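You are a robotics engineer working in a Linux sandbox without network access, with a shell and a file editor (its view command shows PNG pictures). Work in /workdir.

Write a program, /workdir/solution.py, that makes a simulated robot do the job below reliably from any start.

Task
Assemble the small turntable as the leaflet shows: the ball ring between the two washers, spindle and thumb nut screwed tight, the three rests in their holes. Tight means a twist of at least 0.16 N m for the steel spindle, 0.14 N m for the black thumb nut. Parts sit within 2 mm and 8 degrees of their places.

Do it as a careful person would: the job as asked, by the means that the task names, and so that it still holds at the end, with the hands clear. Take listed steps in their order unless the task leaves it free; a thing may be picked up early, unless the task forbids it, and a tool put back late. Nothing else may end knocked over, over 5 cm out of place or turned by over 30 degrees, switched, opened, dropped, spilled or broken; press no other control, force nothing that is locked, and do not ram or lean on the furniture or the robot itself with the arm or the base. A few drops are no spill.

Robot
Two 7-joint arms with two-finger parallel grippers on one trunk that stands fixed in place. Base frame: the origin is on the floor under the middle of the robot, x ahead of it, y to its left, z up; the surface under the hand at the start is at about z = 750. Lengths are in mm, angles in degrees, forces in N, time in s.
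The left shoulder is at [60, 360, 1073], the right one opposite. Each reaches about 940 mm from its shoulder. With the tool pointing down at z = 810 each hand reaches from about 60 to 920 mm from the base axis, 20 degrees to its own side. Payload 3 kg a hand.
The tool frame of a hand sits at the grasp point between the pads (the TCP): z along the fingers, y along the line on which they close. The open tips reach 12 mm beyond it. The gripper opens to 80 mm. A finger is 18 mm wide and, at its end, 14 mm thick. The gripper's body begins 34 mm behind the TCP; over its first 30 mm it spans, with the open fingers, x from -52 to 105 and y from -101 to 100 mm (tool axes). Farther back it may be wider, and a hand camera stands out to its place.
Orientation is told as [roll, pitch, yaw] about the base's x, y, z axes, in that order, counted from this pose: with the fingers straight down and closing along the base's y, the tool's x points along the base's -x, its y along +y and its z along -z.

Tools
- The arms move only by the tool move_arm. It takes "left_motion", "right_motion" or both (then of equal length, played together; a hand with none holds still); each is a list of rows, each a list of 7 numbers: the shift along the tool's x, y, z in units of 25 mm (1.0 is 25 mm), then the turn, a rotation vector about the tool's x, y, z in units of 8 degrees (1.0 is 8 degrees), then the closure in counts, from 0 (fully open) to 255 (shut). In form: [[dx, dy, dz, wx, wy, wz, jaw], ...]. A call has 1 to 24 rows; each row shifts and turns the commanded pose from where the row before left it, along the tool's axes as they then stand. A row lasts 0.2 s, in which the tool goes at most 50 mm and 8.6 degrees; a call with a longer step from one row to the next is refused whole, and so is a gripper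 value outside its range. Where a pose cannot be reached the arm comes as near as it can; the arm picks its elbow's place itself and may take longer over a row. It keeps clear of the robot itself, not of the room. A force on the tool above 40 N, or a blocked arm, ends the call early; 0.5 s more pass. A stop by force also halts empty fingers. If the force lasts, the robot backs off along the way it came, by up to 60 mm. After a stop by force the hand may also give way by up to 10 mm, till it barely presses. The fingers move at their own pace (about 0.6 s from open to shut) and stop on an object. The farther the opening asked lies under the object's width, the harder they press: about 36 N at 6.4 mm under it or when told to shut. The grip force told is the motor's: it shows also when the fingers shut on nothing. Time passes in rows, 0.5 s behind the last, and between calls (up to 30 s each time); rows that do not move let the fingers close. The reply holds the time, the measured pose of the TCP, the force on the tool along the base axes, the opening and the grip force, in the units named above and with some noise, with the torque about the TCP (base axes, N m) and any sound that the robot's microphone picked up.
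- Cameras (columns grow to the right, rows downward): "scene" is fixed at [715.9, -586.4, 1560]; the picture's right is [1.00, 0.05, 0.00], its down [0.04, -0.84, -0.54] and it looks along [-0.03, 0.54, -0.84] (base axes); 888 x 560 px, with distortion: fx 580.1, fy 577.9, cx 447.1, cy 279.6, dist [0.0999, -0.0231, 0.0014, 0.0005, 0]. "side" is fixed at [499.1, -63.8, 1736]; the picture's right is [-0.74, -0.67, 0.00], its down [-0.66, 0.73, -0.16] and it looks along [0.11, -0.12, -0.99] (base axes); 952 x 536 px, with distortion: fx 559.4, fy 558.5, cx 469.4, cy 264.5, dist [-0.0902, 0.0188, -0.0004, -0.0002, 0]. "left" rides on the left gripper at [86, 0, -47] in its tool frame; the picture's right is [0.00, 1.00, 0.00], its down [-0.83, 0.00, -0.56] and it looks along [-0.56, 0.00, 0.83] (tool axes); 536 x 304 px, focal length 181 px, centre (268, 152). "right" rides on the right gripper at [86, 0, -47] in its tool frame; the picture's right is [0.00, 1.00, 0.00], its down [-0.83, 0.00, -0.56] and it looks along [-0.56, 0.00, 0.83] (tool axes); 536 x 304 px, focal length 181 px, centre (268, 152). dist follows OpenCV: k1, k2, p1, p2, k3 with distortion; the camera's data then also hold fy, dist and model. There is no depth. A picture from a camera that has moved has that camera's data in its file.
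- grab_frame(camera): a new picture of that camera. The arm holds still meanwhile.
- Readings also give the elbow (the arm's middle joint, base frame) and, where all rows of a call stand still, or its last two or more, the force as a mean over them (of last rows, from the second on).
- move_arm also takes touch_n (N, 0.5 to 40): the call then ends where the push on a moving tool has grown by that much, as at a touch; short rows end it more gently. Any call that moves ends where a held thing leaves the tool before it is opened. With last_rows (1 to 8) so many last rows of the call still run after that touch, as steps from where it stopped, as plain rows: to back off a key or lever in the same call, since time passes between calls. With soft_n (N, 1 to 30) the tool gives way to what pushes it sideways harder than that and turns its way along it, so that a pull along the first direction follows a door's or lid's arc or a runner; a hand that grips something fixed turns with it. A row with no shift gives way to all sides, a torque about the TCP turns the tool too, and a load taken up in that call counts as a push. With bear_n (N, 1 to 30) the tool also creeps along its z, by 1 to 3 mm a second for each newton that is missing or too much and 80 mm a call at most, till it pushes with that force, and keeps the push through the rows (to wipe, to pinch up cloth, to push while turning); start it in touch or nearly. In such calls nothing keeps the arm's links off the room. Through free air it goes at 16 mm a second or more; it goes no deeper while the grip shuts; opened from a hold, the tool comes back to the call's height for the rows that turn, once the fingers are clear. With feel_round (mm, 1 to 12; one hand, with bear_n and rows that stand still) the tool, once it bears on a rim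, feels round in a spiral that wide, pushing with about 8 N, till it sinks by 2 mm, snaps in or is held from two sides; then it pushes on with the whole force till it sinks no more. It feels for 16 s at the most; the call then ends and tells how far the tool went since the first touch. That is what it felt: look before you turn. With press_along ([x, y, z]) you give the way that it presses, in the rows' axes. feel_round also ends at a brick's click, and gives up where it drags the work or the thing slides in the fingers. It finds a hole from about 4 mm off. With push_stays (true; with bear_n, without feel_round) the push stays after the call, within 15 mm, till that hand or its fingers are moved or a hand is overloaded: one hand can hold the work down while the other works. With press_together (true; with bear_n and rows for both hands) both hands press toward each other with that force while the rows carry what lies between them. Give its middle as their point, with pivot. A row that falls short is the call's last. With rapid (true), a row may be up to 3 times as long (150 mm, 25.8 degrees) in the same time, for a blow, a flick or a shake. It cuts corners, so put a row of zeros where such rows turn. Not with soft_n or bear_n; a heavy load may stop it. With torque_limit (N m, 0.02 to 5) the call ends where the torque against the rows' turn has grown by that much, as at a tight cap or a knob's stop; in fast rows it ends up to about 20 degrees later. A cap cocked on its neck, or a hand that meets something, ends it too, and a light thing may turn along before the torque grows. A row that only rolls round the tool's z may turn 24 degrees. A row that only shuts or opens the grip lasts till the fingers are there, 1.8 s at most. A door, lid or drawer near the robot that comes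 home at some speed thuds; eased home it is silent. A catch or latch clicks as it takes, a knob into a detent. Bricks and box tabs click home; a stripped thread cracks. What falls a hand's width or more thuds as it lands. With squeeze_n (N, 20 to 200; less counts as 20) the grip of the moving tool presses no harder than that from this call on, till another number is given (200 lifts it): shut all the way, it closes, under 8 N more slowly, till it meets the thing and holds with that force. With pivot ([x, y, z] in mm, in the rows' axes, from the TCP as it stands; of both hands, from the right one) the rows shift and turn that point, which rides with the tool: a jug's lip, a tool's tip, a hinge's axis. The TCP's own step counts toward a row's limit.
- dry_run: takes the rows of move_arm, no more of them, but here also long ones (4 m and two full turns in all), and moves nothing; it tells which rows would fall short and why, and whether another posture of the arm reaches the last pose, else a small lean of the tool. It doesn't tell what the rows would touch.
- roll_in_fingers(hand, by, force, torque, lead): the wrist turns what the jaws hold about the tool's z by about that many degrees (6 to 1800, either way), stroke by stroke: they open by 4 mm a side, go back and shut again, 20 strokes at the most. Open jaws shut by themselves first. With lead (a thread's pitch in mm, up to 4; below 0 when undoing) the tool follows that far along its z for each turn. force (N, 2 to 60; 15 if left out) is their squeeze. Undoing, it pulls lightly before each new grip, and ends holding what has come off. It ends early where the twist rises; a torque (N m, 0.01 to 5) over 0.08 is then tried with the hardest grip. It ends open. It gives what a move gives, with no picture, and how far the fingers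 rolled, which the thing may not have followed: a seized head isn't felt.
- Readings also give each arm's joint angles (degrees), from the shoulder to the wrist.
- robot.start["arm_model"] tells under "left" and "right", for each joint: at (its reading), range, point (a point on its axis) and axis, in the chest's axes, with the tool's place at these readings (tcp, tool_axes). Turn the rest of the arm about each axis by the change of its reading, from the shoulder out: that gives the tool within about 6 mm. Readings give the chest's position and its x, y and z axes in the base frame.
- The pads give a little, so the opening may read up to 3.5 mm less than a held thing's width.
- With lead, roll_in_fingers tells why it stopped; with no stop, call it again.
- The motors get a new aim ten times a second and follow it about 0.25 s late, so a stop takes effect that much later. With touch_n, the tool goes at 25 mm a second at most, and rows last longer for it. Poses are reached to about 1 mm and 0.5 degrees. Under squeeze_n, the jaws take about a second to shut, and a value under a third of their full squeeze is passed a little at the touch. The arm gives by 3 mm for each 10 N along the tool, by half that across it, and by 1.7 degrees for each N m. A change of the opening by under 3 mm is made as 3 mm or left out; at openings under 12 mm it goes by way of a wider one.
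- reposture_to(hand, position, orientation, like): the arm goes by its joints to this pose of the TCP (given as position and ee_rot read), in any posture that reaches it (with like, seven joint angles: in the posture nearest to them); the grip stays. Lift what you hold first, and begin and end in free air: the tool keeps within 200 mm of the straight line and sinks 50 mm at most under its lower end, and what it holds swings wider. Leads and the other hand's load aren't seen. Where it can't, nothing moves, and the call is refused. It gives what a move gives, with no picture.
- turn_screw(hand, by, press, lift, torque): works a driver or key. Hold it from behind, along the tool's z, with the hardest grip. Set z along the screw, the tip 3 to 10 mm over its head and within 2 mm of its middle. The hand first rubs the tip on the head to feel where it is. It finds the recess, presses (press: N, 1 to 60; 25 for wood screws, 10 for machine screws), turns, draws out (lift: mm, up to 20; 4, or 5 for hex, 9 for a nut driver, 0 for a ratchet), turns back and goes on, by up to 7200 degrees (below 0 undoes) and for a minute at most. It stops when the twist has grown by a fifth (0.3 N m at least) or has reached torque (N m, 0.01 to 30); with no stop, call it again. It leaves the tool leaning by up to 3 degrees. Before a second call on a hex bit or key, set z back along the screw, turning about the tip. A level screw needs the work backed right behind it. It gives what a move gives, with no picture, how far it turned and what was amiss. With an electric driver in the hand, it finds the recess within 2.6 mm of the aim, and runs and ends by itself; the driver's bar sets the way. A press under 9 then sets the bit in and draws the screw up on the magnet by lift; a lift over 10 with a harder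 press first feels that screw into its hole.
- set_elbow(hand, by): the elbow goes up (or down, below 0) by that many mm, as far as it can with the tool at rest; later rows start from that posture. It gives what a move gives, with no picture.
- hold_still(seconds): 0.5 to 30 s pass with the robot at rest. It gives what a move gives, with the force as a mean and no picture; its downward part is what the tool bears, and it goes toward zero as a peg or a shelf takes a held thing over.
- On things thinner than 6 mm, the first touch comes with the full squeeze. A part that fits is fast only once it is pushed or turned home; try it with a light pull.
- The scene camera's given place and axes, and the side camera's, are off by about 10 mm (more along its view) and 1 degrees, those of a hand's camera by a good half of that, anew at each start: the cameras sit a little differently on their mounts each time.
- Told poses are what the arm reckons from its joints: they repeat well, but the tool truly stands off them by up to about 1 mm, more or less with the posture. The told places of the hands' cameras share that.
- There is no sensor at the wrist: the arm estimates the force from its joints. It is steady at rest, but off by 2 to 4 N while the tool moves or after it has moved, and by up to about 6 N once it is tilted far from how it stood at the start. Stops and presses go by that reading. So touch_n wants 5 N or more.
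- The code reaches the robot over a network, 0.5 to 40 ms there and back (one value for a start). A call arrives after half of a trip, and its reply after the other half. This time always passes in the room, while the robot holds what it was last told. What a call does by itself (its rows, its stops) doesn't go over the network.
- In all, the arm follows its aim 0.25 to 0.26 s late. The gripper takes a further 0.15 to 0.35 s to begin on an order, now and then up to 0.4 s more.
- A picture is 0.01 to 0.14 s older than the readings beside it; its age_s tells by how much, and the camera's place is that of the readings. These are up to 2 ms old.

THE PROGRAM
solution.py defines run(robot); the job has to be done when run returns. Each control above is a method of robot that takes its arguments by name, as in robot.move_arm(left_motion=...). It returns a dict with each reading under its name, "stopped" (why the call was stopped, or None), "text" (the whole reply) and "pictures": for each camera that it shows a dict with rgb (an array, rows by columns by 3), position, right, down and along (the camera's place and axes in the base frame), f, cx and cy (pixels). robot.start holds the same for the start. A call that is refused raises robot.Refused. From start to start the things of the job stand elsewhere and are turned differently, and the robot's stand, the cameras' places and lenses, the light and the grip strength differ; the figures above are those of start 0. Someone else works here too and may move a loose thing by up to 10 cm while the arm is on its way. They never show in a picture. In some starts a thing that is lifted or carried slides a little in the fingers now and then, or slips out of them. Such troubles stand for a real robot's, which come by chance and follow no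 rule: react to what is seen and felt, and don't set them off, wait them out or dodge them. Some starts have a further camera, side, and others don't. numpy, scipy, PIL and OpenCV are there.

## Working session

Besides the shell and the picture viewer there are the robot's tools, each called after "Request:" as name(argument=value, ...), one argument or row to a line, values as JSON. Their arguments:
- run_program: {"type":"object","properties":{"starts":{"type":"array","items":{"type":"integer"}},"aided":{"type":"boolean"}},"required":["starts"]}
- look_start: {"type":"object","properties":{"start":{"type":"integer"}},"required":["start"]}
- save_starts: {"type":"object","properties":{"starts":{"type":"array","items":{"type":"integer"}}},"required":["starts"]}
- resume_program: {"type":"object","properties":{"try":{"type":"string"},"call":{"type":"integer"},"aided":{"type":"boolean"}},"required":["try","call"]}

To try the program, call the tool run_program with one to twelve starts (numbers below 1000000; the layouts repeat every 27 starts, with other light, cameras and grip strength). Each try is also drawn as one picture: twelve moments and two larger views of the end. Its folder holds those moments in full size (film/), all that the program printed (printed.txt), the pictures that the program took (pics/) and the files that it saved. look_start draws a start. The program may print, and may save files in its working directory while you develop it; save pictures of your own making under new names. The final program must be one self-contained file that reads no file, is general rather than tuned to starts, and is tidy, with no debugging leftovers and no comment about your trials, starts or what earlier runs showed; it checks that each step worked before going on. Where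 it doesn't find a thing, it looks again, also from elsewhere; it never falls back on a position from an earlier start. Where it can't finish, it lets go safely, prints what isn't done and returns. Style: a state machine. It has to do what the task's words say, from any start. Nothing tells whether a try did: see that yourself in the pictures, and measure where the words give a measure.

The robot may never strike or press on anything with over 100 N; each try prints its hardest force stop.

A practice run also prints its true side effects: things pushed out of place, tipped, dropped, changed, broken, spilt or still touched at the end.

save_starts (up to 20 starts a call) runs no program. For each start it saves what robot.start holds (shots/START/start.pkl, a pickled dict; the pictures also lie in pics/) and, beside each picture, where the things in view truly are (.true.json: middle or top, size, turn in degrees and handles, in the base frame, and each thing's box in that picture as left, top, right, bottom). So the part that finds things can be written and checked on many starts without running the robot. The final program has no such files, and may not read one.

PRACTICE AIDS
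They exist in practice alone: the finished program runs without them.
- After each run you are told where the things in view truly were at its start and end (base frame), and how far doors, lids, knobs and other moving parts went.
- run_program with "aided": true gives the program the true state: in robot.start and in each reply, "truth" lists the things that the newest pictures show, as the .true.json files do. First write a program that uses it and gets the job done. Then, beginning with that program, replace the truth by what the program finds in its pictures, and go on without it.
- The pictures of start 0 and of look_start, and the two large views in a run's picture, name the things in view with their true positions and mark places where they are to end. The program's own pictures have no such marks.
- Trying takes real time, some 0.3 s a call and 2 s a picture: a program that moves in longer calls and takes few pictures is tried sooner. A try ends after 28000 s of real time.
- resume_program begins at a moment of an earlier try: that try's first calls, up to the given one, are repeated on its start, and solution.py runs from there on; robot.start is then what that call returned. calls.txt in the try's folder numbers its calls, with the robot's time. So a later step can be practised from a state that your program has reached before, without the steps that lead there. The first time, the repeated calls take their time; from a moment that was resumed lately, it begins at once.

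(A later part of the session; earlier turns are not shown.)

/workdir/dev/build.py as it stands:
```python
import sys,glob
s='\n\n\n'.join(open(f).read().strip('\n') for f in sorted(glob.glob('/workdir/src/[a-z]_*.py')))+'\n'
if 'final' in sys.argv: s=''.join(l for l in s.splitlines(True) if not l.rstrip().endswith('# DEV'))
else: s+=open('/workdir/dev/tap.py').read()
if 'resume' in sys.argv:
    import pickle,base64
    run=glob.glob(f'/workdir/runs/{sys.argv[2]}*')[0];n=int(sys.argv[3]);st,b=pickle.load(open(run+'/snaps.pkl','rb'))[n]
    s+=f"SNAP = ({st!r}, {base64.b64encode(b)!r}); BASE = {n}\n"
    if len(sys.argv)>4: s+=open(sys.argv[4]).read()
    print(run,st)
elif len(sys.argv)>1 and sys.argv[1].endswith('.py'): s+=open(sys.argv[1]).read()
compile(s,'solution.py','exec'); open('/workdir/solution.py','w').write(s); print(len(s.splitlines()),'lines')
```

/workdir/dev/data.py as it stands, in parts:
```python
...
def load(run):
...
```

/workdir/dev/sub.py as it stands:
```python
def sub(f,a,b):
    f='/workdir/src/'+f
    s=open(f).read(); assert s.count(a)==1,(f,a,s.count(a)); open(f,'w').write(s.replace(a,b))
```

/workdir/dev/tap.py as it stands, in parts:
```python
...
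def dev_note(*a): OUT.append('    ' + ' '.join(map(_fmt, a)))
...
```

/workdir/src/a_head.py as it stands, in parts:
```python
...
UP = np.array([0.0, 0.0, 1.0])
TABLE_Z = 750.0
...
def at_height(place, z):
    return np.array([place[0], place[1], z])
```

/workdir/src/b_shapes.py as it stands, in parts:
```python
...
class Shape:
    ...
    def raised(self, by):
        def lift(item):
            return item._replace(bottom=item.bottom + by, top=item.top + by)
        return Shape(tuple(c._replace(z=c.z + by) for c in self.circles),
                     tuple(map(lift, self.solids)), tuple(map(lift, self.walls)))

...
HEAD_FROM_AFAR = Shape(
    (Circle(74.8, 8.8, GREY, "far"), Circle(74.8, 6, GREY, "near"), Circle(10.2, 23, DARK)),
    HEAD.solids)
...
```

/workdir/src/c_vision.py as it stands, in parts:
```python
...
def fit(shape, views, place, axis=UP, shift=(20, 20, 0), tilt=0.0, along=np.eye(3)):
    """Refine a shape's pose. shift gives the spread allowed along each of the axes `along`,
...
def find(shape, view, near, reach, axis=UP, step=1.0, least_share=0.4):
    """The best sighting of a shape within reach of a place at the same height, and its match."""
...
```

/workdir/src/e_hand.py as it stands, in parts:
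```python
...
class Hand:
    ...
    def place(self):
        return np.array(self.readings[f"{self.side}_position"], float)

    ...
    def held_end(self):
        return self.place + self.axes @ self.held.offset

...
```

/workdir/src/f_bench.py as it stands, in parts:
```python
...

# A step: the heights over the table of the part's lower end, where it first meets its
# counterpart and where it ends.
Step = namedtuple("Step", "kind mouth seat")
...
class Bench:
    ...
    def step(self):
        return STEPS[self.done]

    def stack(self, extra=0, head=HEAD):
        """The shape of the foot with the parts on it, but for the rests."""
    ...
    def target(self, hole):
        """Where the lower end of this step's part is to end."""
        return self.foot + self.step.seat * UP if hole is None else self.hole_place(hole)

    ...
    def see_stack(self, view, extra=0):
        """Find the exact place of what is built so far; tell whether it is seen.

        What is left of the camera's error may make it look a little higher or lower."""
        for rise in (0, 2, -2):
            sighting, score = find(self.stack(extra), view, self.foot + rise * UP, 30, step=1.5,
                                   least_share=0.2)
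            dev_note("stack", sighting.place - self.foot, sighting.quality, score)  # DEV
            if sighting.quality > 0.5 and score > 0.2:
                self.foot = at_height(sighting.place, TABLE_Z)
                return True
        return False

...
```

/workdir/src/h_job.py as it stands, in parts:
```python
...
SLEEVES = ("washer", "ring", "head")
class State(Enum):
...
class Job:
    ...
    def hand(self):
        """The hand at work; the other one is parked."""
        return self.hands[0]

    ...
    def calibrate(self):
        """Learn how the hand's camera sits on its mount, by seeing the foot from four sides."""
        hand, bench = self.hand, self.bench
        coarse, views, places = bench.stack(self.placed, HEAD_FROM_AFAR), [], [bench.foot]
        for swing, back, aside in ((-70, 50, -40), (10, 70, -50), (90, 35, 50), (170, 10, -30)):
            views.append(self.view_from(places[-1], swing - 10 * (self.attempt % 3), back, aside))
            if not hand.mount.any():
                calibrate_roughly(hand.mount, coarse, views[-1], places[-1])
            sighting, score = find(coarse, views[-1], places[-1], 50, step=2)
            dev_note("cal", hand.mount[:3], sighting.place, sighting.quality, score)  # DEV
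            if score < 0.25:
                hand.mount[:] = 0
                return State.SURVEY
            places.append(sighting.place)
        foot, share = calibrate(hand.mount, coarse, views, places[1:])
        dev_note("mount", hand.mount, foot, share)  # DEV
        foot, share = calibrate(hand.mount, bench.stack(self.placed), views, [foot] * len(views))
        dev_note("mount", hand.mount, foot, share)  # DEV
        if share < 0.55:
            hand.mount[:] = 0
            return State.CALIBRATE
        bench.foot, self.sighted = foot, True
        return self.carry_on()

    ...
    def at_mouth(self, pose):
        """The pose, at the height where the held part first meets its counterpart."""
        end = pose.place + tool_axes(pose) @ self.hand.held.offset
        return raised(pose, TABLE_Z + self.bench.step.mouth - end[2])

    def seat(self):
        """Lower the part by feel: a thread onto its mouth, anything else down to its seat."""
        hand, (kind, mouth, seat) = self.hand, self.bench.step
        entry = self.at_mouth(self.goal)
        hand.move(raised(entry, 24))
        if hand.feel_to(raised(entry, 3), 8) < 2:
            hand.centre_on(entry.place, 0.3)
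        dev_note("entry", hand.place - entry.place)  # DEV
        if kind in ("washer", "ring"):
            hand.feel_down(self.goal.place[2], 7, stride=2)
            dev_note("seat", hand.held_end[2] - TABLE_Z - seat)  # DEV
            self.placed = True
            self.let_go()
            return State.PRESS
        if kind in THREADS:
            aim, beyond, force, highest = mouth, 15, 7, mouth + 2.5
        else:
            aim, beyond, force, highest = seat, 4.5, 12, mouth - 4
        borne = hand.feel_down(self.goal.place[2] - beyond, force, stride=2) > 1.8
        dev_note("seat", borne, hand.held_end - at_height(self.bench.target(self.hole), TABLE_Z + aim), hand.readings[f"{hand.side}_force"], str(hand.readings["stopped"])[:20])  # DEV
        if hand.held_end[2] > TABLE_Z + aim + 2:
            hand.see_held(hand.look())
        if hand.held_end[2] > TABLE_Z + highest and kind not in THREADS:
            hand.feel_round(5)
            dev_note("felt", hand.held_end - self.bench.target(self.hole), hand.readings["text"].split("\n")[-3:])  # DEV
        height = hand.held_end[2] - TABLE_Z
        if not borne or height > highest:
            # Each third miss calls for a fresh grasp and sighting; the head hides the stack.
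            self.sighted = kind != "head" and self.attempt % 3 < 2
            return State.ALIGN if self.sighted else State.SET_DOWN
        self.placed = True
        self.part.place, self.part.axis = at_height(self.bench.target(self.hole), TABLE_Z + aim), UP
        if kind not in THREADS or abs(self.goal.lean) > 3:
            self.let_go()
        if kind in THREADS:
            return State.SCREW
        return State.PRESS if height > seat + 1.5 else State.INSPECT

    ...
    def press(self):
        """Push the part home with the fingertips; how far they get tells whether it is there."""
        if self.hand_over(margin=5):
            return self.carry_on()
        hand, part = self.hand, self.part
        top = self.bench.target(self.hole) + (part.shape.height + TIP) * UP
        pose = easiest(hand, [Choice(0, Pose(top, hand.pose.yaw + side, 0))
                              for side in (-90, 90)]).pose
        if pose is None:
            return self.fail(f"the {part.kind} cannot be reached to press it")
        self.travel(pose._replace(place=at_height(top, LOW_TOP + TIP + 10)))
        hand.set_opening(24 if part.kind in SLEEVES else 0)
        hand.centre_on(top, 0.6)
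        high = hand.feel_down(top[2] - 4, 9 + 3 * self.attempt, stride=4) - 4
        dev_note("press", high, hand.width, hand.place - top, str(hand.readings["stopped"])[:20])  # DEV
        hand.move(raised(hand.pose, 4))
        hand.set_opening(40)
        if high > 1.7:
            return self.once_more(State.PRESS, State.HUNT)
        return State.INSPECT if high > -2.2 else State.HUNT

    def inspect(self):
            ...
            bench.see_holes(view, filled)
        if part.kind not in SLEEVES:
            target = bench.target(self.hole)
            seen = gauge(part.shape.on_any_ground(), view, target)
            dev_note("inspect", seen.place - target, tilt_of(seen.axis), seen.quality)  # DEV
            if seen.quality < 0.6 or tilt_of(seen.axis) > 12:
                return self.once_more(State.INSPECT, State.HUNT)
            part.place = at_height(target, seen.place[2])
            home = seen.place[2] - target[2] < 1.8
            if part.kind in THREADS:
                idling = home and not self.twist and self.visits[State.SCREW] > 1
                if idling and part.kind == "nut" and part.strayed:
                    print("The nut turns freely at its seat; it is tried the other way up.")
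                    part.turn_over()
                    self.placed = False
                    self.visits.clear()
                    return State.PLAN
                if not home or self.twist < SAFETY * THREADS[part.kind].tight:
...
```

```bash
cd /workdir; python - <<'E'
exec(open('dev/sub.py').read())
sub('f_bench.py','''        What is left of the camera's error may make it look a little higher or lower."""
        for rise in (0, 2, -2):
            sighting, score = find(self.stack(extra), view, self.foot + rise * UP, 30, step=1.5,
                                   least_share=0.2)
            dev_note("stack", sighting.place - self.foot, sighting.quality, score)  # DEV
            if sighting.quality > 0.5 and score > 0.2:
                self.foot = at_height(sighting.place, TABLE_Z)
                return True
''','''        Its height is taken up too, since the arm's error changes with the arm's posture."""
        shape = self.stack(extra)
        for rise in (0, 2, -2):
            sighting, score = find(shape, view, at_height(self.foot, TABLE_Z + rise), 30, step=1.5,
                                   least_share=0.2)
            dev_note("stack", sighting.place - self.foot, sighting.quality, score)  # DEV
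            if sighting.quality > 0.5 and score > 0.2:
                self.foot = fit(shape, [view], sighting.place, shift=(2, 2, 1)).place
                dev_note("rise", self.foot[2] - TABLE_Z)  # DEV
                return True
''')
sub('f_bench.py','''# A step: the heights over the table of the part's lower end, where it first meets its
# counterpart and where it ends.''','''# A step: the heights of the part's lower end over the foot's, where it first meets its
# counterpart and where it ends.''')
sub('h_job.py','''        coarse, views, places = bench.stack(self.placed, HEAD_FROM_AFAR), [], [bench.foot]
''','''        coarse = bench.stack(self.placed, HEAD_FROM_AFAR)
        views, places = [], [at_height(bench.foot, TABLE_Z)]
''')
sub('h_job.py','raised(pose, TABLE_Z + self.bench.step.mouth - end[2])','raised(pose, self.bench.foot[2] + self.bench.step.mouth - end[2])')
sub('h_job.py','''        entry = self.at_mouth(self.goal)
''','''        entry, ground = self.at_mouth(self.goal), self.bench.foot[2]
''')
sub('h_job.py','hand.held_end[2] - TABLE_Z - seat)','hand.held_end[2] - ground - seat)')
sub('h_job.py','hand.held_end - at_height(self.bench.target(self.hole), TABLE_Z + aim)','hand.held_end - at_height(self.bench.target(self.hole), ground + aim)')
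sub('h_job.py','hand.held_end[2] > TABLE_Z + aim + 2','hand.held_end[2] > ground + aim + 2')
sub('h_job.py','hand.held_end[2] > TABLE_Z + highest','hand.held_end[2] > ground + highest')
sub('h_job.py','height = hand.held_end[2] - TABLE_Z','height = hand.held_end[2] - ground')
sub('h_job.py','at_height(self.bench.target(self.hole), TABLE_Z + aim), UP','at_height(self.bench.target(self.hole), ground + aim), UP')
sub('h_job.py','''        return State.INSPECT if high > -2.2 else State.HUNT
''','''        return State.HUNT if high < -2.2 and part.kind in SLEEVES else State.INSPECT
''')
sub('h_job.py','''            home = seen.place[2] - target[2] < 1.8
''','''            # What the fingertips have felt to be home is not doubted for a small difference.
            home = seen.place[2] - target[2] < (3.5 if self.visits[State.PRESS] else 2.0)
''')
E
grep -n "visits\[State.PRESS\]\|State.PRESS" src/h_job.py; python dev/build.py resume 062_start3024 294 dev/x_from.py; cat dev/x_from.py; sed -n 95,194p src/d_search.py
```

```text
86:            return State.PRESS if self.part.kind in SLEEVES else State.INSPECT
368:            return State.PRESS
391:        return State.PRESS if height > seat + 1.5 else State.INSPECT
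442:            return self.once_more(State.PRESS, State.HUNT)
463:            home = seen.place[2] - target[2] < (3.5 if self.visits[State.PRESS] else 2.0)
476:                return State.PRESS
/workdir/runs/062_start3024 ALIGN
2123 lines

def mk_job(robot, foot, holder, spindle, leaflet, mount, side='right'):
    job = Job(robot); b = job.bench; b.foot = np.array([*foot, 750.]); m = np.array([*holder[:2], 750.])
    yaw = min((apart(holder_places(m, y)[0], spindle), y) for y in holder[2] + np.arange(0, 360, 90))[1]
    parts = [Part(k, p) for (k, *_), p in zip(HOLDER, holder_places(m, yaw))]
    half = HOLDER_SIZE / 2
    top = box_corners(np.linspace(-half[0], half[0], 24), np.linspace(-half[1], half[1], 37), [16]) @ turn(yaw * UP).T + m
    b.holder = np.vstack([top] + [surface(PEG, at_height(p.place, 750)) for p in parts if p.kind in ('washer', 'ring')])
    b.spots = [at_height(p, 750) for p in [b.foot] + [p.place for p in parts]]
    L = np.array([*leaflet[:2], 750.]); ly = min(leaflet[2] + np.arange(0, 360, 90), key=lambda y: abs((y + 90 - bearing(L - b.foot) + 180) % 360 - 180))
    sh = box_corners(np.linspace(-.5, .5, 36), np.linspace(0, 1, 25), [0]); b.leaflet = leaflet_sheet(L - 67 * heading(ly + 90), ly, sh[:, 0], sh[:, 1])
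    job.hands.sort(key=lambda h: h.side != side); job.hand.mount[:] = mount; job.sighted = True
    return job, parts
            step = sample(view.tones, inside) - sample(view.tones, outside)
            shown = view.shows(inside) & view.shows(outside)
            paler = np.maximum(step[..., 1] * GREY.blue, step[..., 0] * -DARK.bright)
            total, count = total + np.sum(np.clip(paler, -0.5, 1) * shown, 1), count + shown.sum(1)
        scores = total / np.maximum(count, 0.5 * len(views) * len(across))
        if scores.max() > best[0]:
            best = (scores.max(), (middles[scores.argmax()], yaw))
    dev_note("leaflet", best)  # DEV
    return best[1]


# --------------------------------------------------------------------------- hunting a stray part

Guess = namedtuple("Guess", "score middle axis")

# The quality of a sighting that ends a hunt.
SURE_SIGHTING = {"spindle": 0.36, "washer": 0.5, "ring": 0.4, "head": 0.45, "nut": 0.6,
                 "rest": 0.45}


def lower_end(kind, middle, axis):
    return middle - SHAPES[kind].height / 2 * axis


def first_guesses(kind, tilt, views, area, z):
    """Where single views suggest a part with this tilt, on a surface near this height."""
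    size = max(SHAPES[kind].height, 2 * SHAPES[kind].radius)
    count = 1 + int(size / 2.4 * np.sin(np.radians(tilt)))
    for toward in np.linspace(0, 360, count, endpoint=False):
        axis = tilted(tilt, toward)
        shape = looks(kind, axis)
        level = z - surface(shape, HERE, axis)[:, 2].min()
        for view in views:
            scores = chart(shape, view, area, level, axis)
            for index in peaks(scores, 9, 6):
                middle = cell_place(area, index, level) + shape.height / 2 * axis
                yield Guess(scores[index], middle, axis)


def settle(kind, views, guess, swing, reach, step):
    """The guess, shifted and swung to where it matches best in all views together."""
    line = np.arange(-reach, reach + 0.1, step)
    shifts = box_corners(line, line, line)
    swings = np.arange(-swing, swing + 1, 10)
    found = []
    for vector in box_corners(swings, swings, [0]):
        axis = turn(frame_about(guess.axis) @ vector) @ guess.axis
        shape, place = looks(kind, axis), lower_end(kind, guess.middle, axis)
        scores = np.mean([np.nan_to_num(match(shape, view, place, shifts, axis, step, most=24),
                                        nan=0.4) for view in views], 0)
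        found.append(Guess(scores.max(), guess.middle + shifts[scores.argmax()], axis))
    return max(found, key=lambda entry: entry.score)


def is_taken(kind, place, axis, taken):
    """Whether a part's middle, or that of its lower half, would lie on or under a taken place."""
    spots = [place + share * SHAPES[kind].height * axis for share in (0.22, 0.5)]
    return any(np.linalg.norm((spot - other) * [1, 1, 1 if spot[2] > other[2] else 0.6]) < 12
               for spot, other in product(spots, taken))


def best_apart(kind, guesses, count, taken):
    """The best guesses that differ from each other and lie on none of the places taken."""
    kept = []
    for guess in sorted(guesses, key=lambda entry: -entry.score):
        alike = any(np.linalg.norm(guess.middle - other.middle) < 10
                    and guess.axis @ other.axis > 0.8 for other in kept)
        if len(kept) < count and not alike and not is_taken(
                kind, lower_end(kind, guess.middle, guess.axis), guess.axis, taken):
            kept.append(guess)
    return kept


def exact_pose(kind, views, guess):
    """Fit a guess to the views. The tilts of a part lying level count as the likelier ones."""
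    shape = looks(kind, guess.axis)
    free = fit(shape, views, lower_end(kind, guess.middle, guess.axis), guess.axis, (9, 9, 9), 15,
               frame_about(guess.axis))
    oddness, tilt = min((abs(tilt - tilt_of(free.axis)), tilt) for tilt in LEVEL_TILTS[kind])
    axis = tilted(tilt, bearing(free.axis))
    start = settle(kind, views, guess._replace(axis=axis), 0, 4, 1)
    level = fit(shape, views, lower_end(kind, start.middle, axis), axis, (9, 9, 9))
    level = level._replace(quality=level.quality * start.score)
    free = free._replace(quality=free.quality * guess.score * (0.9 - oddness / 400))
    return level if oddness < 6 or level.quality > free.quality else free


def hunt(kind, views, grounds, taken):
    """Sightings of a part in any attitude on these (area, height) grounds."""
    found = []
    for tilt in LEVEL_TILTS[kind] + LEANING_TILTS[kind]:
        guesses = [guess for ground in grounds for guess in
                   best_apart(kind, first_guesses(kind, tilt, views, *ground), 15, taken)]
        for swing, reach, step in ((0, 15, 3), (20, 4.5, 1.5)):
            guesses = [settle(kind, views, guess, swing, reach, step) for guess in guesses]
            guesses = best_apart(kind, guesses, 4, taken)
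        found += [exact_pose(kind, views, guess) for guess in guesses]
    found = [seen for seen in found if not is_taken(kind, seen.place, seen.axis, taken)]
    dev_note("hunt", [(f.place, tilt_of(f.axis), f.quality) for f in sorted(found, key=lambda e: -e.quality)[:5]])  # DEV
    return found
```

```bash
cd /workdir; grep -n "HUNT\|hunt\|truth\|found\|foot\[" runs/062_start3019/notes.txt | cut -c1-200 | tail -50; sed -n 1,144p src/b_shapes.py | grep -n "Solid\|solids" 
```

```text
424:    hunt (([674.73 127.09 795.76] 41.45 0.28) ([680.48 106.19 776.14] 0.00 0.23) ([666.71 111.63 788.01] 66.50 0.20) ([669.48 109.31 792.68] 90.00 0.19) ([666.58  98.33 819.79] 0.00 0.18))
425:    truth washer[-2566, -1584, 20]t90 washer[681, 113, 798]t180
426:    hunt (([722.78  24.28 777.95] 35.13 0.45) ([735.42  31.49 776.32] 34.91 0.43) ([742.41  15.9  765.26] 34.98 0.43) ([744.57  11.64 762.09] 35.02 0.43) ([915.92 258.26 777.68] 35.28 0.24))
427:    hunt (([677.1  119.36 774.93] 41.26 0.28) ([689.07 101.53 794.36] 29.73 0.23) ([689.66 125.61 789.1 ] 90.00 0.21) ([672.55 127.9  782.95] 90.00 0.20) ([672.1  117.11 775.37] 68.16 0.18))
428:    truth washer[-2566, -1584, 20]t90 washer[681, 113, 798]t180
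429:    hunt (([638.08 199.04 773.45] 35.19 0.29) ([660.52 359.59 771.55] 69.39 0.20) ([668.45 374.05 792.18] 112.89 0.20) ([656.03 486.52 760.23] 90.00 0.16) ([674.97 360.31 760.96] 0.00 0.14))
430:    truth washer[-2566, -1584, 20]t90 washer[681, 113, 798]t180
431:    hunt (([666.73 358.65 758.62] 40.88 0.24) ([684.49 356.48 776.14] 47.40 0.23) ([667.97 371.72 780.57] 39.78 0.21) ([712.76 345.43 780.09] 82.58 0.16) ([681.65 351.73 774.73] 78.76 0.16))
432:    truth washer[-2566, -1584, 20]t90 washer[681, 113, 798]t180
433:    hunt (([643.11 343.61 775.22] 31.92 0.31) ([639.29 138.68 739.86] 34.44 0.30) ([612.35 125.23 754.07] 37.79 0.27) ([630.25 145.29 747.95] 35.04 0.26) ([625.86 117.46 748.95] 21.59 0.17))
434:    truth washer[-2566, -1584, 20]t90 washer[681, 113, 798]t180
435:    hunt (([714.13 123.69 764.88] 0.00 0.27) ([685.3  109.87 776.12] 0.00 0.24) ([694.61 112.46 784.14] 32.33 0.22) ([700.76 109.77 772.45] 0.00 0.22) ([672.83 101.27 794.88] 35.87 0.21))
436:    truth washer[-2566, -1584, 20]t90 washer[681, 113, 798]t180
437:    hunt (([679.03 121.65 773.73] 41.61 0.24) ([681.41 115.4  775.82] 0.00 0.23) ([681.04 129.82 785.51] 90.00 0.23) ([692.37 110.89 787.04] 32.43 0.22) ([648.49 -72.12 773.03] 90.00 0.20))
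438:    truth washer[-2566, -1584, 20]t90 washer[681, 113, 798]t180
439:    found [675.03 125.8  797.26] [ 0.15 -0.64  0.75]
440:#810 t2252 3 washer PLAN foot[681, 112, 767]t0 washer[-2566, -1584, 20]t90 washer[681, 113, 798]t180
454:#825 t2282 3 washer GRASP foot[681, 112, 767]t0 washer[-2566, -1584, 20]t90 washer[681, 113, 798]t180
462:#836 t2301 3 washer SEAT foot[680, 112, 767]t0 washer[-2566, -1584, 20]t90 washer[656, 71, 881]t139
467:#847 t2321 3 washer HUNT 
468:    hunt (([737.1  192.64 754.42] 15.40 0.62) ([737.1  192.62 754.42] 15.43 0.61) ([703.67 181.73 756.69] 42.21 0.33) ([707.65 185.05 760.51] 0.00 0.31) ([704.89  -2.73 770.81] 33.12 0.27))
469:    truth washer[-2566, -1584, 20]t90 washer[737, 193, 757]t16
470:    hunt (([736.98 193.25 754.72] 15.77 0.72) ([736.98 193.25 754.73] 15.89 0.69) ([705.86 184.44 758.88] 24.10 0.37) ([713.24 176.63 758.  ] 90.00 0.23) ([710.43 173.82 765.18] 90.00 0.20))
471:    hunt (([736.86 192.5  754.96] 15.80 0.69) ([736.87 192.52 754.97] 15.75 0.68) ([705.2  181.9  757.87] 32.36 0.42) ([705.26 183.56 759.51] 25.93 0.40) ([705.39 184.55 764.12] 0.00 0.26))
472:    truth washer[-2566, -1584, 20]t90 washer[737, 193, 757]t16
473:    hunt (([735.77 193.1  755.26] 15.68 0.73) ([735.77 193.11 755.27] 15.70 0.72) ([703.9  183.28 759.13] 29.13 0.42) ([703.51 183.36 759.16] 30.00 0.39) ([668.48 178.05 751.44] 39.13 0.27))
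474:    hunt (([737.17 192.55 754.51] 16.02 0.70) ([737.2  192.55 754.51] 16.02 0.68) ([705.67 183.7  759.27] 24.99 0.43) ([705.64 183.76 759.33] 24.98 0.42) ([705.04 181.09 752.9 ] 0.00 0.26))
475:    truth washer[-2566, -1584, 20]t90 washer[737, 193, 757]t16
476:    hunt (([736.22 192.25 754.71] 15.80 0.64) ([704.41 183.14 758.86] 26.57 0.43) ([704.41 183.25 758.96] 25.87 0.41) ([687.93 180.63 762.42] 36.16 0.33) ([637.99 160.9  753.97] 38.12 0.26))
477:    hunt (([736.81 192.44 754.59] 16.27 0.69) ([736.83 192.44 754.57] 16.26 0.68) ([705.23 183.69 759.34] 23.81 0.44) ([705.2  183.69 759.35] 23.89 0.43) ([704.93 180.82 753.99] 0.00 0.24))
478:    truth washer[-2566, -1584, 20]t90 washer[737, 193, 757]t16
479:    hunt (([614.83 -25.95 780.08] 30.90 0.25) ([613.46 140.34 755.9 ] 38.20 0.23) ([630.2  147.83 757.13] 39.18 0.21) ([611.84 123.77 753.21] 39.48 0.21) ([631.71 137.35 748.18] 27.63 0.20))
480:    truth washer[-2566, -1584, 20]t90 washer[737, 193, 757]t16
481:    hunt (([718.42  -9.35 767.81] 78.22 0.21) ([688.51 -38.35 773.28] 100.05 0.19) ([718.34 -14.33 769.36] 101.58 0.19) ([682.37 136.65 792.42] 30.16 0.15) ([695.93 155.47 774.58] 0.00 0.15))
482:    truth washer[-2566, -1584, 20]t90 washer[737, 193, 757]t16
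483:    hunt (([603.12 137.76 800.73] 31.10 0.29) ([672.25 -51.45 755.81] 90.00 0.28) ([751.5  176.78 777.86] 31.94 0.28) ([657.6  -63.47 758.65] 90.00 0.27) ([691.29 -36.22 772.51] 90.00 0.24))
484:    truth washer[-2566, -1584, 20]t90 washer[737, 193, 757]t16
485:    found [705.69 184.35 761.17] [0.23 0.33 0.91]
486:#918 t2579 3 washer PLAN foot[680, 112, 767]t0 washer[-2566, -1584, 20]t90 washer[737, 193, 757]t16
491:#925 t2609 3 washer GRASP foot[680, 112, 767]t0 washer[-2566, -1584, 20]t90 washer[737, 193, 757]t16
493:#929 t2615 3 washer HUNT 
494:    hunt (([752.7  200.57 749.25] 0.00 0.73) ([752.7  200.55 749.23] 0.00 0.73) ([711.44 193.23 767.95] 90.00 0.45) ([707.68 194.62 767.9 ] 90.00 0.44) ([711.87  78.89 771.85] 47.05 0.24))
495:    truth washer[-2566, -1584, 20]t90 washer[753, 201, 752]t0
496:    found [752.7  200.57 751.25] [-0.  0.  1.]
497:#936 t2630 3 washer PLAN foot[680, 112, 767]t0 washer[-2566, -1584, 20]t90 washer[753, 201, 752]t0
500:#938 t2649 3 washer HUNT 
501:    hunt (([752.32 200.8  749.71] 0.00 0.81) ([752.33 200.78 749.68] 0.00 0.80) ([652.66  21.33 803.38] 32.95 0.49) ([707.42 195.02 768.36] 90.00 0.41) ([711.17 193.38 768.35] 90.00 0.40))
502:    truth washer[-2566, -1584, 20]t90 washer[753, 201, 752]t0
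503:    found [752.32 200.8  751.71] [-0. -0.  1.]
504:#944 t2669 3 washer GIVE_UP foot[680, 112, 767]t0 washer[-2566, -1584, 20]t90 washer[753, 201, 752]t0
12:Solid = namedtuple("Solid", "bore radius bottom top")
20:    solids: tuple
24:        return Shape(self.circles + other.circles, self.solids + other.solids,
31:                     tuple(map(lift, self.solids)), tuple(map(lift, self.walls)))
39:        return Shape(tuple(map(plain, self.circles)), self.solids, tuple(map(plain, self.walls)))
43:        return Shape((), self.solids)
47:        return max(solid.top for solid in self.solids)
51:        return max(solid.radius for solid in self.solids)
56:    (Solid(0, 62, 0, 12.5), Solid(5.2, 24, 0, 34)))
60:    (Solid(0, 4.5, 0, 9), Solid(0, 20.7, 9, 21), Solid(0, 10, 21, 57.5), Solid(0, 4, 57, 68)),
64:    (Solid(10.3, 20, 0, 4),))
67:    (Solid(10.3, 20, 1, 5), Solid(13, 17, 0, 6)))
71:    (Solid(10.2, 75, 0, 9), Solid(10.2, 21, 0, 23)))
74:    (Solid(4.2, 14, 0, 11),), (Wall(13.7, 2, 9, DARK),))
77:    (Solid(0, 3.8, 0, 9), Solid(0, 8, 9, 36.5), Solid(0, 5, 36, 40)), (Wall(8, 11, 31, RED),))
80:    HEAD.solids)
81:HOLE = Shape((Circle(4.3, 9, ANY),), (Solid(4.3, 9, 0, 9),))
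97:         Circle(10, 56.9, ANY), Circle(3.7, 68, ANY)), SPINDLE.solids,
102:         Circle(10.3, 3.8, PALE)), WASHER.solids),
105:         Circle(10.3, 4.8, GREY)), RING.solids),
107:        (Circle(13.6, 0.5, ANY), Circle(13.6, 10.5, ANY)), NUT.solids, NUT.walls),
110:        REST.solids, (Wall(3.8, 1, 8, RED), Wall(8, 11, 31, RED), Wall(7.6, 34, 37, DARK)))}
139:PEG = Shape((), (Solid(0, 15, 16, 24), Solid(0, 10, 24, 27)))
```

Request:
resume_program(
  try="062_start3024",
  call=294,
  aided=true,
)

```text
start 3024: the program ran to its end; ended at 1028 s after 104 calls; force stops 0; side effects: none; picture: runs/063_start3024/film.png
truly, at the start (base frame, mm): iron turntable foot middle [649.0, -69.0, 767.0], turned -65.0 degrees; steel washer middle [711.0, -266.0, 776.0], turned -32.0 degrees; brass ball ring middle [784.0, -151.0, 777.0], turned -32.0 degrees; steel washer middle [748.0, -209.0, 776.0], turned -32.0 degrees; turntable head middle [499.0, 68.0, 761.0], turned -60.0 degrees; red pot rest middle [816.0, -240.0, 777.0], turned -32.0 degrees; red pot rest middle [791.0, -279.0, 777.0], turned -32.0 degrees; red pot rest middle [766.0, -318.0, 777.0], turned -32.0 degrees; steel spindle middle [852.0, -183.0, 791.0], turned 148.0 degrees; black thumb nut middle [475.0, -189.0, 755.0], turned -68.0 degrees; small turntable leaflet middle [850.0, 74.0, 883.0], turned -39.0 degrees; parts holder middle [780.0, -229.0, 763.0], turned -32.0 degrees
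truly, at the end (base frame, mm): iron turntable foot middle [649.0, -69.0, 767.0], turned -66.0 degrees; steel washer middle [649.0, -69.0, 808.0], turned 60.0 degrees; brass ball ring middle [648.0, -69.0, 803.0], turned -11.0 degrees; steel washer middle [648.0, -69.0, 798.0], turned -165.0 degrees; turntable head middle [649.0, -69.0, 821.0], turned -84.0 degrees; red pot rest middle [698.0, -63.0, 830.0], turned -21.0 degrees; red pot rest middle [619.0, -28.0, 830.0], turned -64.0 degrees; red pot rest middle [629.0, -114.0, 830.0], turned -2.0 degrees; steel spindle middle [649.0, -69.0, 809.0], turned -97.0 degrees; black thumb nut middle [649.0, -69.0, 840.0], turned -86.0 degrees; door middle [475.0, 899.0, 999.0], turned to 0.0 degrees (shut 0.0, open 100.0); door lever middle [679.0, 695.0, 1021.0], turned to -0.0 degrees (shut 0.0, open 40.0)
truly, parts that move: door lever turns from 0 (shut) to 40 (open) degrees: -0 at the start, -0 to -0 on the way, -0 at the end; door turns from 0 (shut) to 100 (open) degrees: 0 at the start, 0 to 0 on the way, 0 at the end
The nut is tight: the twist rose to 0.26 N m.
The turntable is assembled.
```

```bash
cd /workdir; grep "^#\|rise\|seat\|inspect\|press" runs/063_start3024/notes.txt | sed 's/foot\[.*//' | cut -c1-110 | paste -sd' ' | sed 's/  */ /g; s/#/\n#/g'; python dev/build.py final; awk 'length>100' solution.py; grep -n "dev_\|DEV" solution.py; python - <<'E'
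import ast,builtins
src=open('/workdir/solution.py').read();t=ast.parse(src)
used={n.id for n in ast.walk(t) if isinstance(n,ast.Name) and isinstance(n.ctx,ast.Load)}|{n.attr for n in ast.walk(t) if isinstance(n,ast.Attribute)}
defs=set()
for n in ast.walk(t):
    if isinstance(n,(ast.Import,ast.ImportFrom)): defs|={(a.asname or a.name).split('.')[0] for a in n.names}
    if isinstance(n,(ast.FunctionDef,ast.ClassDef)): defs.add(n.name)
    if isinstance(n,ast.Name) and isinstance(n.ctx,ast.Store): defs.add(n.id)
    if isinstance(n,ast.arg): defs.add(n.arg)
print('unused',sorted(defs-used)); print('undefined',sorted({n.id for n in ast.walk(t) if isinstance(n,ast.Name)}-defs-set(dir(builtins))))
E
sed -n 1,50p solution.py
```

```text
#294 t695 5 nut ALIGN rise 1.45 
#297 t699 5 nut SEAT seat True [-0.42 -0.22 0.75] (1.40 0.50 -0.90) stopped in row 3 (ri 
#305 t710 5 nut SCREW 
#313 t882 5 nut INSPECT rise 1.32 inspect [-0.06 -0.36 0.69] 0.42 1.00 
#316 t886 6 rest PLAN 
#316 t886 6 rest APPROACH 
#320 t901 6 rest GRASP 
#324 t907 6 rest ALIGN rise 1.75 
#328 t913 6 rest SEAT seat True [ 0.52 -0.02 7.17] (1.20 1.20 0.50) stopped in row 7 (ri 
#337 t931 6 rest INSPECT rise 1.96 inspect [-0.17 -0.52 1. ] 0.71 0.96 
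#340 t934 7 rest PLAN 
#340 t934 7 rest APPROACH 
#344 t944 7 rest GRASP 
#348 t950 7 rest ALIGN rise 1.02 
#352 t957 7 rest SEAT seat True [0.63 0.72 6.18] (1.30 0.60 2.70) stopped in row 8 (ri 
#359 t968 7 rest INSPECT rise 1.37 inspect [-0.51 0.05 0.9 ] 0.32 0.94 
#362 t972 8 rest PLAN 
#362 t972 8 rest APPROACH 
#366 t979 8 rest GRASP 
#370 t985 8 rest ALIGN rise 1.45 
#374 t991 8 rest SEAT seat True [0.68 0.91 6.62] (0.90 2.40 0.90) stopped in row 8 (ri 
#388 t1015 8 rest INSPECT rise 1.39 inspect [-0.11 -0.26 1.06] 0.50 0.98 
#391 t1018 9 - VERIFY 
#391 t1018 8 rest INSPECT rise 1.42 inspect [-0.14 -0.28 1.06] 0.43 1.00 
#393 t1019 9 - VERIFY 
#393 t1019 8 rest INSPECT rise 1.13 inspect [-0.65 -0.04 0.97] 0.56 0.94 
#395 t1021 9 - VERIFY 
#395 t1021 8 rest INSPECT rise 1.59 inspect [-0.47 0.08 1.19] 0.68 0.98 
#397 t1023 9 - VERIFY 
#397 t1023 9 - FINISH 
2003 lines
unused ['_', '__add__', '__init__', 'align', 'approach', 'finish', 'give_up', 'inspect', 'move_head', 'plan', 'press', 'recover', 'retreat', 'screw', 'set_down', 'survey', 'take_stock', 'verify']
undefined []
"""Assemble the small turntable: spindle, washer, ball ring, washer, head, thumb nut, rests.

Every part is a body of revolution, so it is found by matching its circles to the edges in a
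picture. Lengths are in mm, angles in degrees, and places in the robot's base frame.
"""
import re
from collections import Counter, namedtuple
from contextlib import suppress
from copy import copy
from dataclasses import dataclass, field
from enum import Enum, auto
from itertools import combinations, product

import cv2
import numpy as np
from scipy.ndimage import maximum_filter
from scipy.spatial import KDTree
from scipy.spatial.transform import Rotation

UP = np.array([0.0, 0.0, 1.0])
TABLE_Z = 750.0
STEEP = 45.0


def turn(vector):
    """Rotation matrix of a rotation vector in degrees."""
    return Rotation.from_rotvec(vector, degrees=True).as_matrix()


def heading(degrees):
    return np.array([np.cos(np.radians(degrees)), np.sin(np.radians(degrees)), 0.0])


def bearing(vector):
    return float(np.degrees(np.arctan2(vector[1], vector[0])))


def unit(vectors):
    return vectors / (np.linalg.norm(vectors, axis=-1, keepdims=True) + 1e-9)


def apart(a, b):
    """Horizontal distance of two places."""
    return float(np.hypot(a[0] - b[0], a[1] - b[1]))


def at_height(place, z):
    return np.array([place[0], place[1], z])
```

```bash
cd /workdir; for d in runs/05[67]_start50*; do echo -n "$(basename $d | cut -c10-):$(grep -c feel_round $d/calls.txt) "; done; echo; head -5 runs/056_start5000/calls.txt | cut -c1-200; python - <<'E'
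import pickle,numpy as np,collections
R=pickle.load(open('/workdir/dev/rise_049.pkl','rb'))+pickle.load(open('/workdir/dev/rise_062.pkl','rb'))
d=collections.defaultdict(list)
for x in R:
    if x[2]=='INSPECT': d[x[0]].append((x[3][0],int(x[8]),round(float(x[5][2]),1)))
for k,v in d.items(): print(k,' '.join(f'{a}{b}/{c}' for a,b,c in v[:12]))
E
```

```text
5000:0 5001:0 5002:0 5003:0 5004:0 5005:0 5006:0 5007:0 5008:0 5009:0 5010:0 5011:0 5012:0 5013:0 5014:0 5015:0 5016:0 5017:0 5018:0 5019:0 5020:0 5021:0 5022:0 5023:0 
1 4.3 s move_arm
2 6.1 s move_arm
3 8.6 s move_arm
4 8.6 s grab_frame
5 12.6 s move_arm
042_start1090 s11/-0.0 w1/-0.0 r20/0.1 w20/0.1 h1/0.3 n0/0.6 n19/-0.0 r30/1.0 r48/0.1 r60/-0.1
042_start2003 s22/-0.1 s31/0.2 s19/0.1 w1/-0.1
042_start2005 s8/-0.3 w7/-0.0 r26/-0.1 w25/-0.1 h43/-0.1 n9/-0.4 r-29/-0.5 r-19/-0.7 r38/0.0 r42/-0.3
042_start2006 s24/-0.1 s16/-0.2 w21/-0.1 r48/-0.2 w49/-0.1 h45/-0.4 n44/-0.7 n50/-0.3 n131/-0.1 n107/-0.8 r62/0.0 r63/-0.1
042_start2007 s24/-0.2 s17/-0.2 w115/-0.8 r114/-0.7
049_start3002 s1/-0.1 w-8/-0.0 r-4/-0.2 w46/-0.1 h58/-0.5 n57/-0.4 n12/-0.4 r13/-0.6 r31/-0.5 r76/-0.1
049_start3004 s9/-0.0 w27/0.0 r46/0.1 w65/0.1 h60/-0.3 n9/-0.2 r-19/-0.2 r-8/-0.5 r-7/-0.6
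049_start3005 s107/0.2 w104/0.5
049_start3006 s24/-0.3 s18/-0.1 w34/-0.2 r48/0.0 w62/-0.1 h65/-0.2 n9/-0.7 r7/-0.7 r16/-0.7 r71/-0.2 r43/-0.3
049_start3007 s7/-0.1 w27/0.2 r115/0.1 w113/0.1 h108/-0.3 n113/0.0 n117/0.0 n122/0.1 n113/-0.2 n117/-0.1 n122/-0.3 n113/-0.1
049_start3008 s18/-0.1 s26/0.1
049_start3009 s17/-0.3 s25/0.1 s23/-0.1 w26/-0.3 r17/-0.3 w114/-0.6 h110/-0.8 n108/-1.2 r120/0.0 r124/0.1 r122/0.2 r120/-0.2
049_start3010 s8/0.2 w27/0.3 r47/-0.1 w64/-0.0 h128/-0.5 n129/-0.5 n137/-0.5 n26/0.2 r26/0.2 r42/0.3 r120/-0.6
058_start3011 s25/-0.1 s30/-0.1 s14/-0.2
058_start3012 s11/-0.1 w62/0.0 r61/0.3 w67/0.1 h57/-0.1
058_start3013 s10/-0.2 w12/-0.1 r28/-0.3 w47/0.1 h53/0.3 n53/0.1 n17/-0.1 r7/-0.8 r15/-0.5 r42/0.3 r44/-0.6 r122/-1.0
058_start3014 s2/-0.1 w21/-0.1 r45/0.0 w122/0.4 h68/-0.5 n68/-0.2 n72/-0.6 n11/-0.1 r-34/-0.2 r22/-1.0 r28/0.1
058_start3015 s11/0.0 w32/0.0 r48/0.1 w64/-0.0 h53/-0.1 n11/-0.2 r-7/0.2 r12/-0.5 r14/-0.5
058_start3016 s18/0.4 s32/-0.1 s24/-0.3 w48/-0.3 r67/0.0 w111/-0.5
058_start3017 s-41/0.1 w-113/0.1 r-107/0.2 w-79/0.2 h-71/-0.4 n-26/-0.2 n-17/-0.3 n-17/-0.3 r-55/-0.7
058_start3018 s7/-0.1 w4/0.1 r36/-0.0 w54/-0.3 h57/-0.3 n57/-0.5 n63/-0.4 n24/-0.3 r24/-0.1 r15/-0.1 r64/-0.5
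062_start3019 s106/-0.7 w108/-0.6 r100/-0.7
062_start3020 s11/-0.0 w13/-0.1 r16/0.1 w-2/0.1 h-7/-0.0 n-7/0.0 n1/0.0 n27/-0.2 r27/-0.7
062_start3021 s5/-0.1 w47/-0.0 r69/0.4 w72/0.4 h58/-0.2 n57/0.1 n63/0.2 n26/-0.3 r27/-0.3 r45/0.3 r110/0.0
062_start3022 s-1/-0.1 w-5/0.1 r14/0.1 w7/-0.1 h10/-0.5 n7/-0.7 r6/-1.0 r15/-0.7
062_start3023 s111/0.4 w116/0.5 r107/0.3 w106/0.3 h101/0.4 n110/0.4 r110/0.6 r104/0.7 r97/0.3
062_start3024 s4/-0.1 w-17/-0.1 r-18/-0.1 w11/-0.1 h36/-0.1 n111/1.4 n118/1.3 r112/1.6 r118/1.7 r124/1.4 r113/1.9 r117/1.5
062_start3025 s10/-0.0 w2/-0.1 r22/-0.0 w41/-0.1 h41/-0.4 n45/-0.3 n52/-0.4 n24/-0.4 r7/0.0 r15/-0.2 r7/0.1 r25/-0.0
062_start3026 s11/-0.2 w30/-0.2 r31/-0.2 w136/-0.4 h108/-0.7 n111/-0.6 r108/-0.6 r109/-0.6 r128/-0.6
062_start3027 s5/-0.2 w0/-0.1 r5/-0.2 w21/-0.3 h41/-0.1 n111/-0.4 r104/1.5 r109/1.6 r114/1.3 r94/1.8 r96/1.9 r98/1.6
```

```bash
cd /workdir; cp solution.py old/final_c.py; rm -rf old/src_d; cp -r src old/src_d; md5sum solution.py; df -h /workdir | tail -1
```

```text
3dd64fe0c95d317ccf18fcc6050edc24  solution.py
/dev/vda        252G  8.4G   73G  11% /
```

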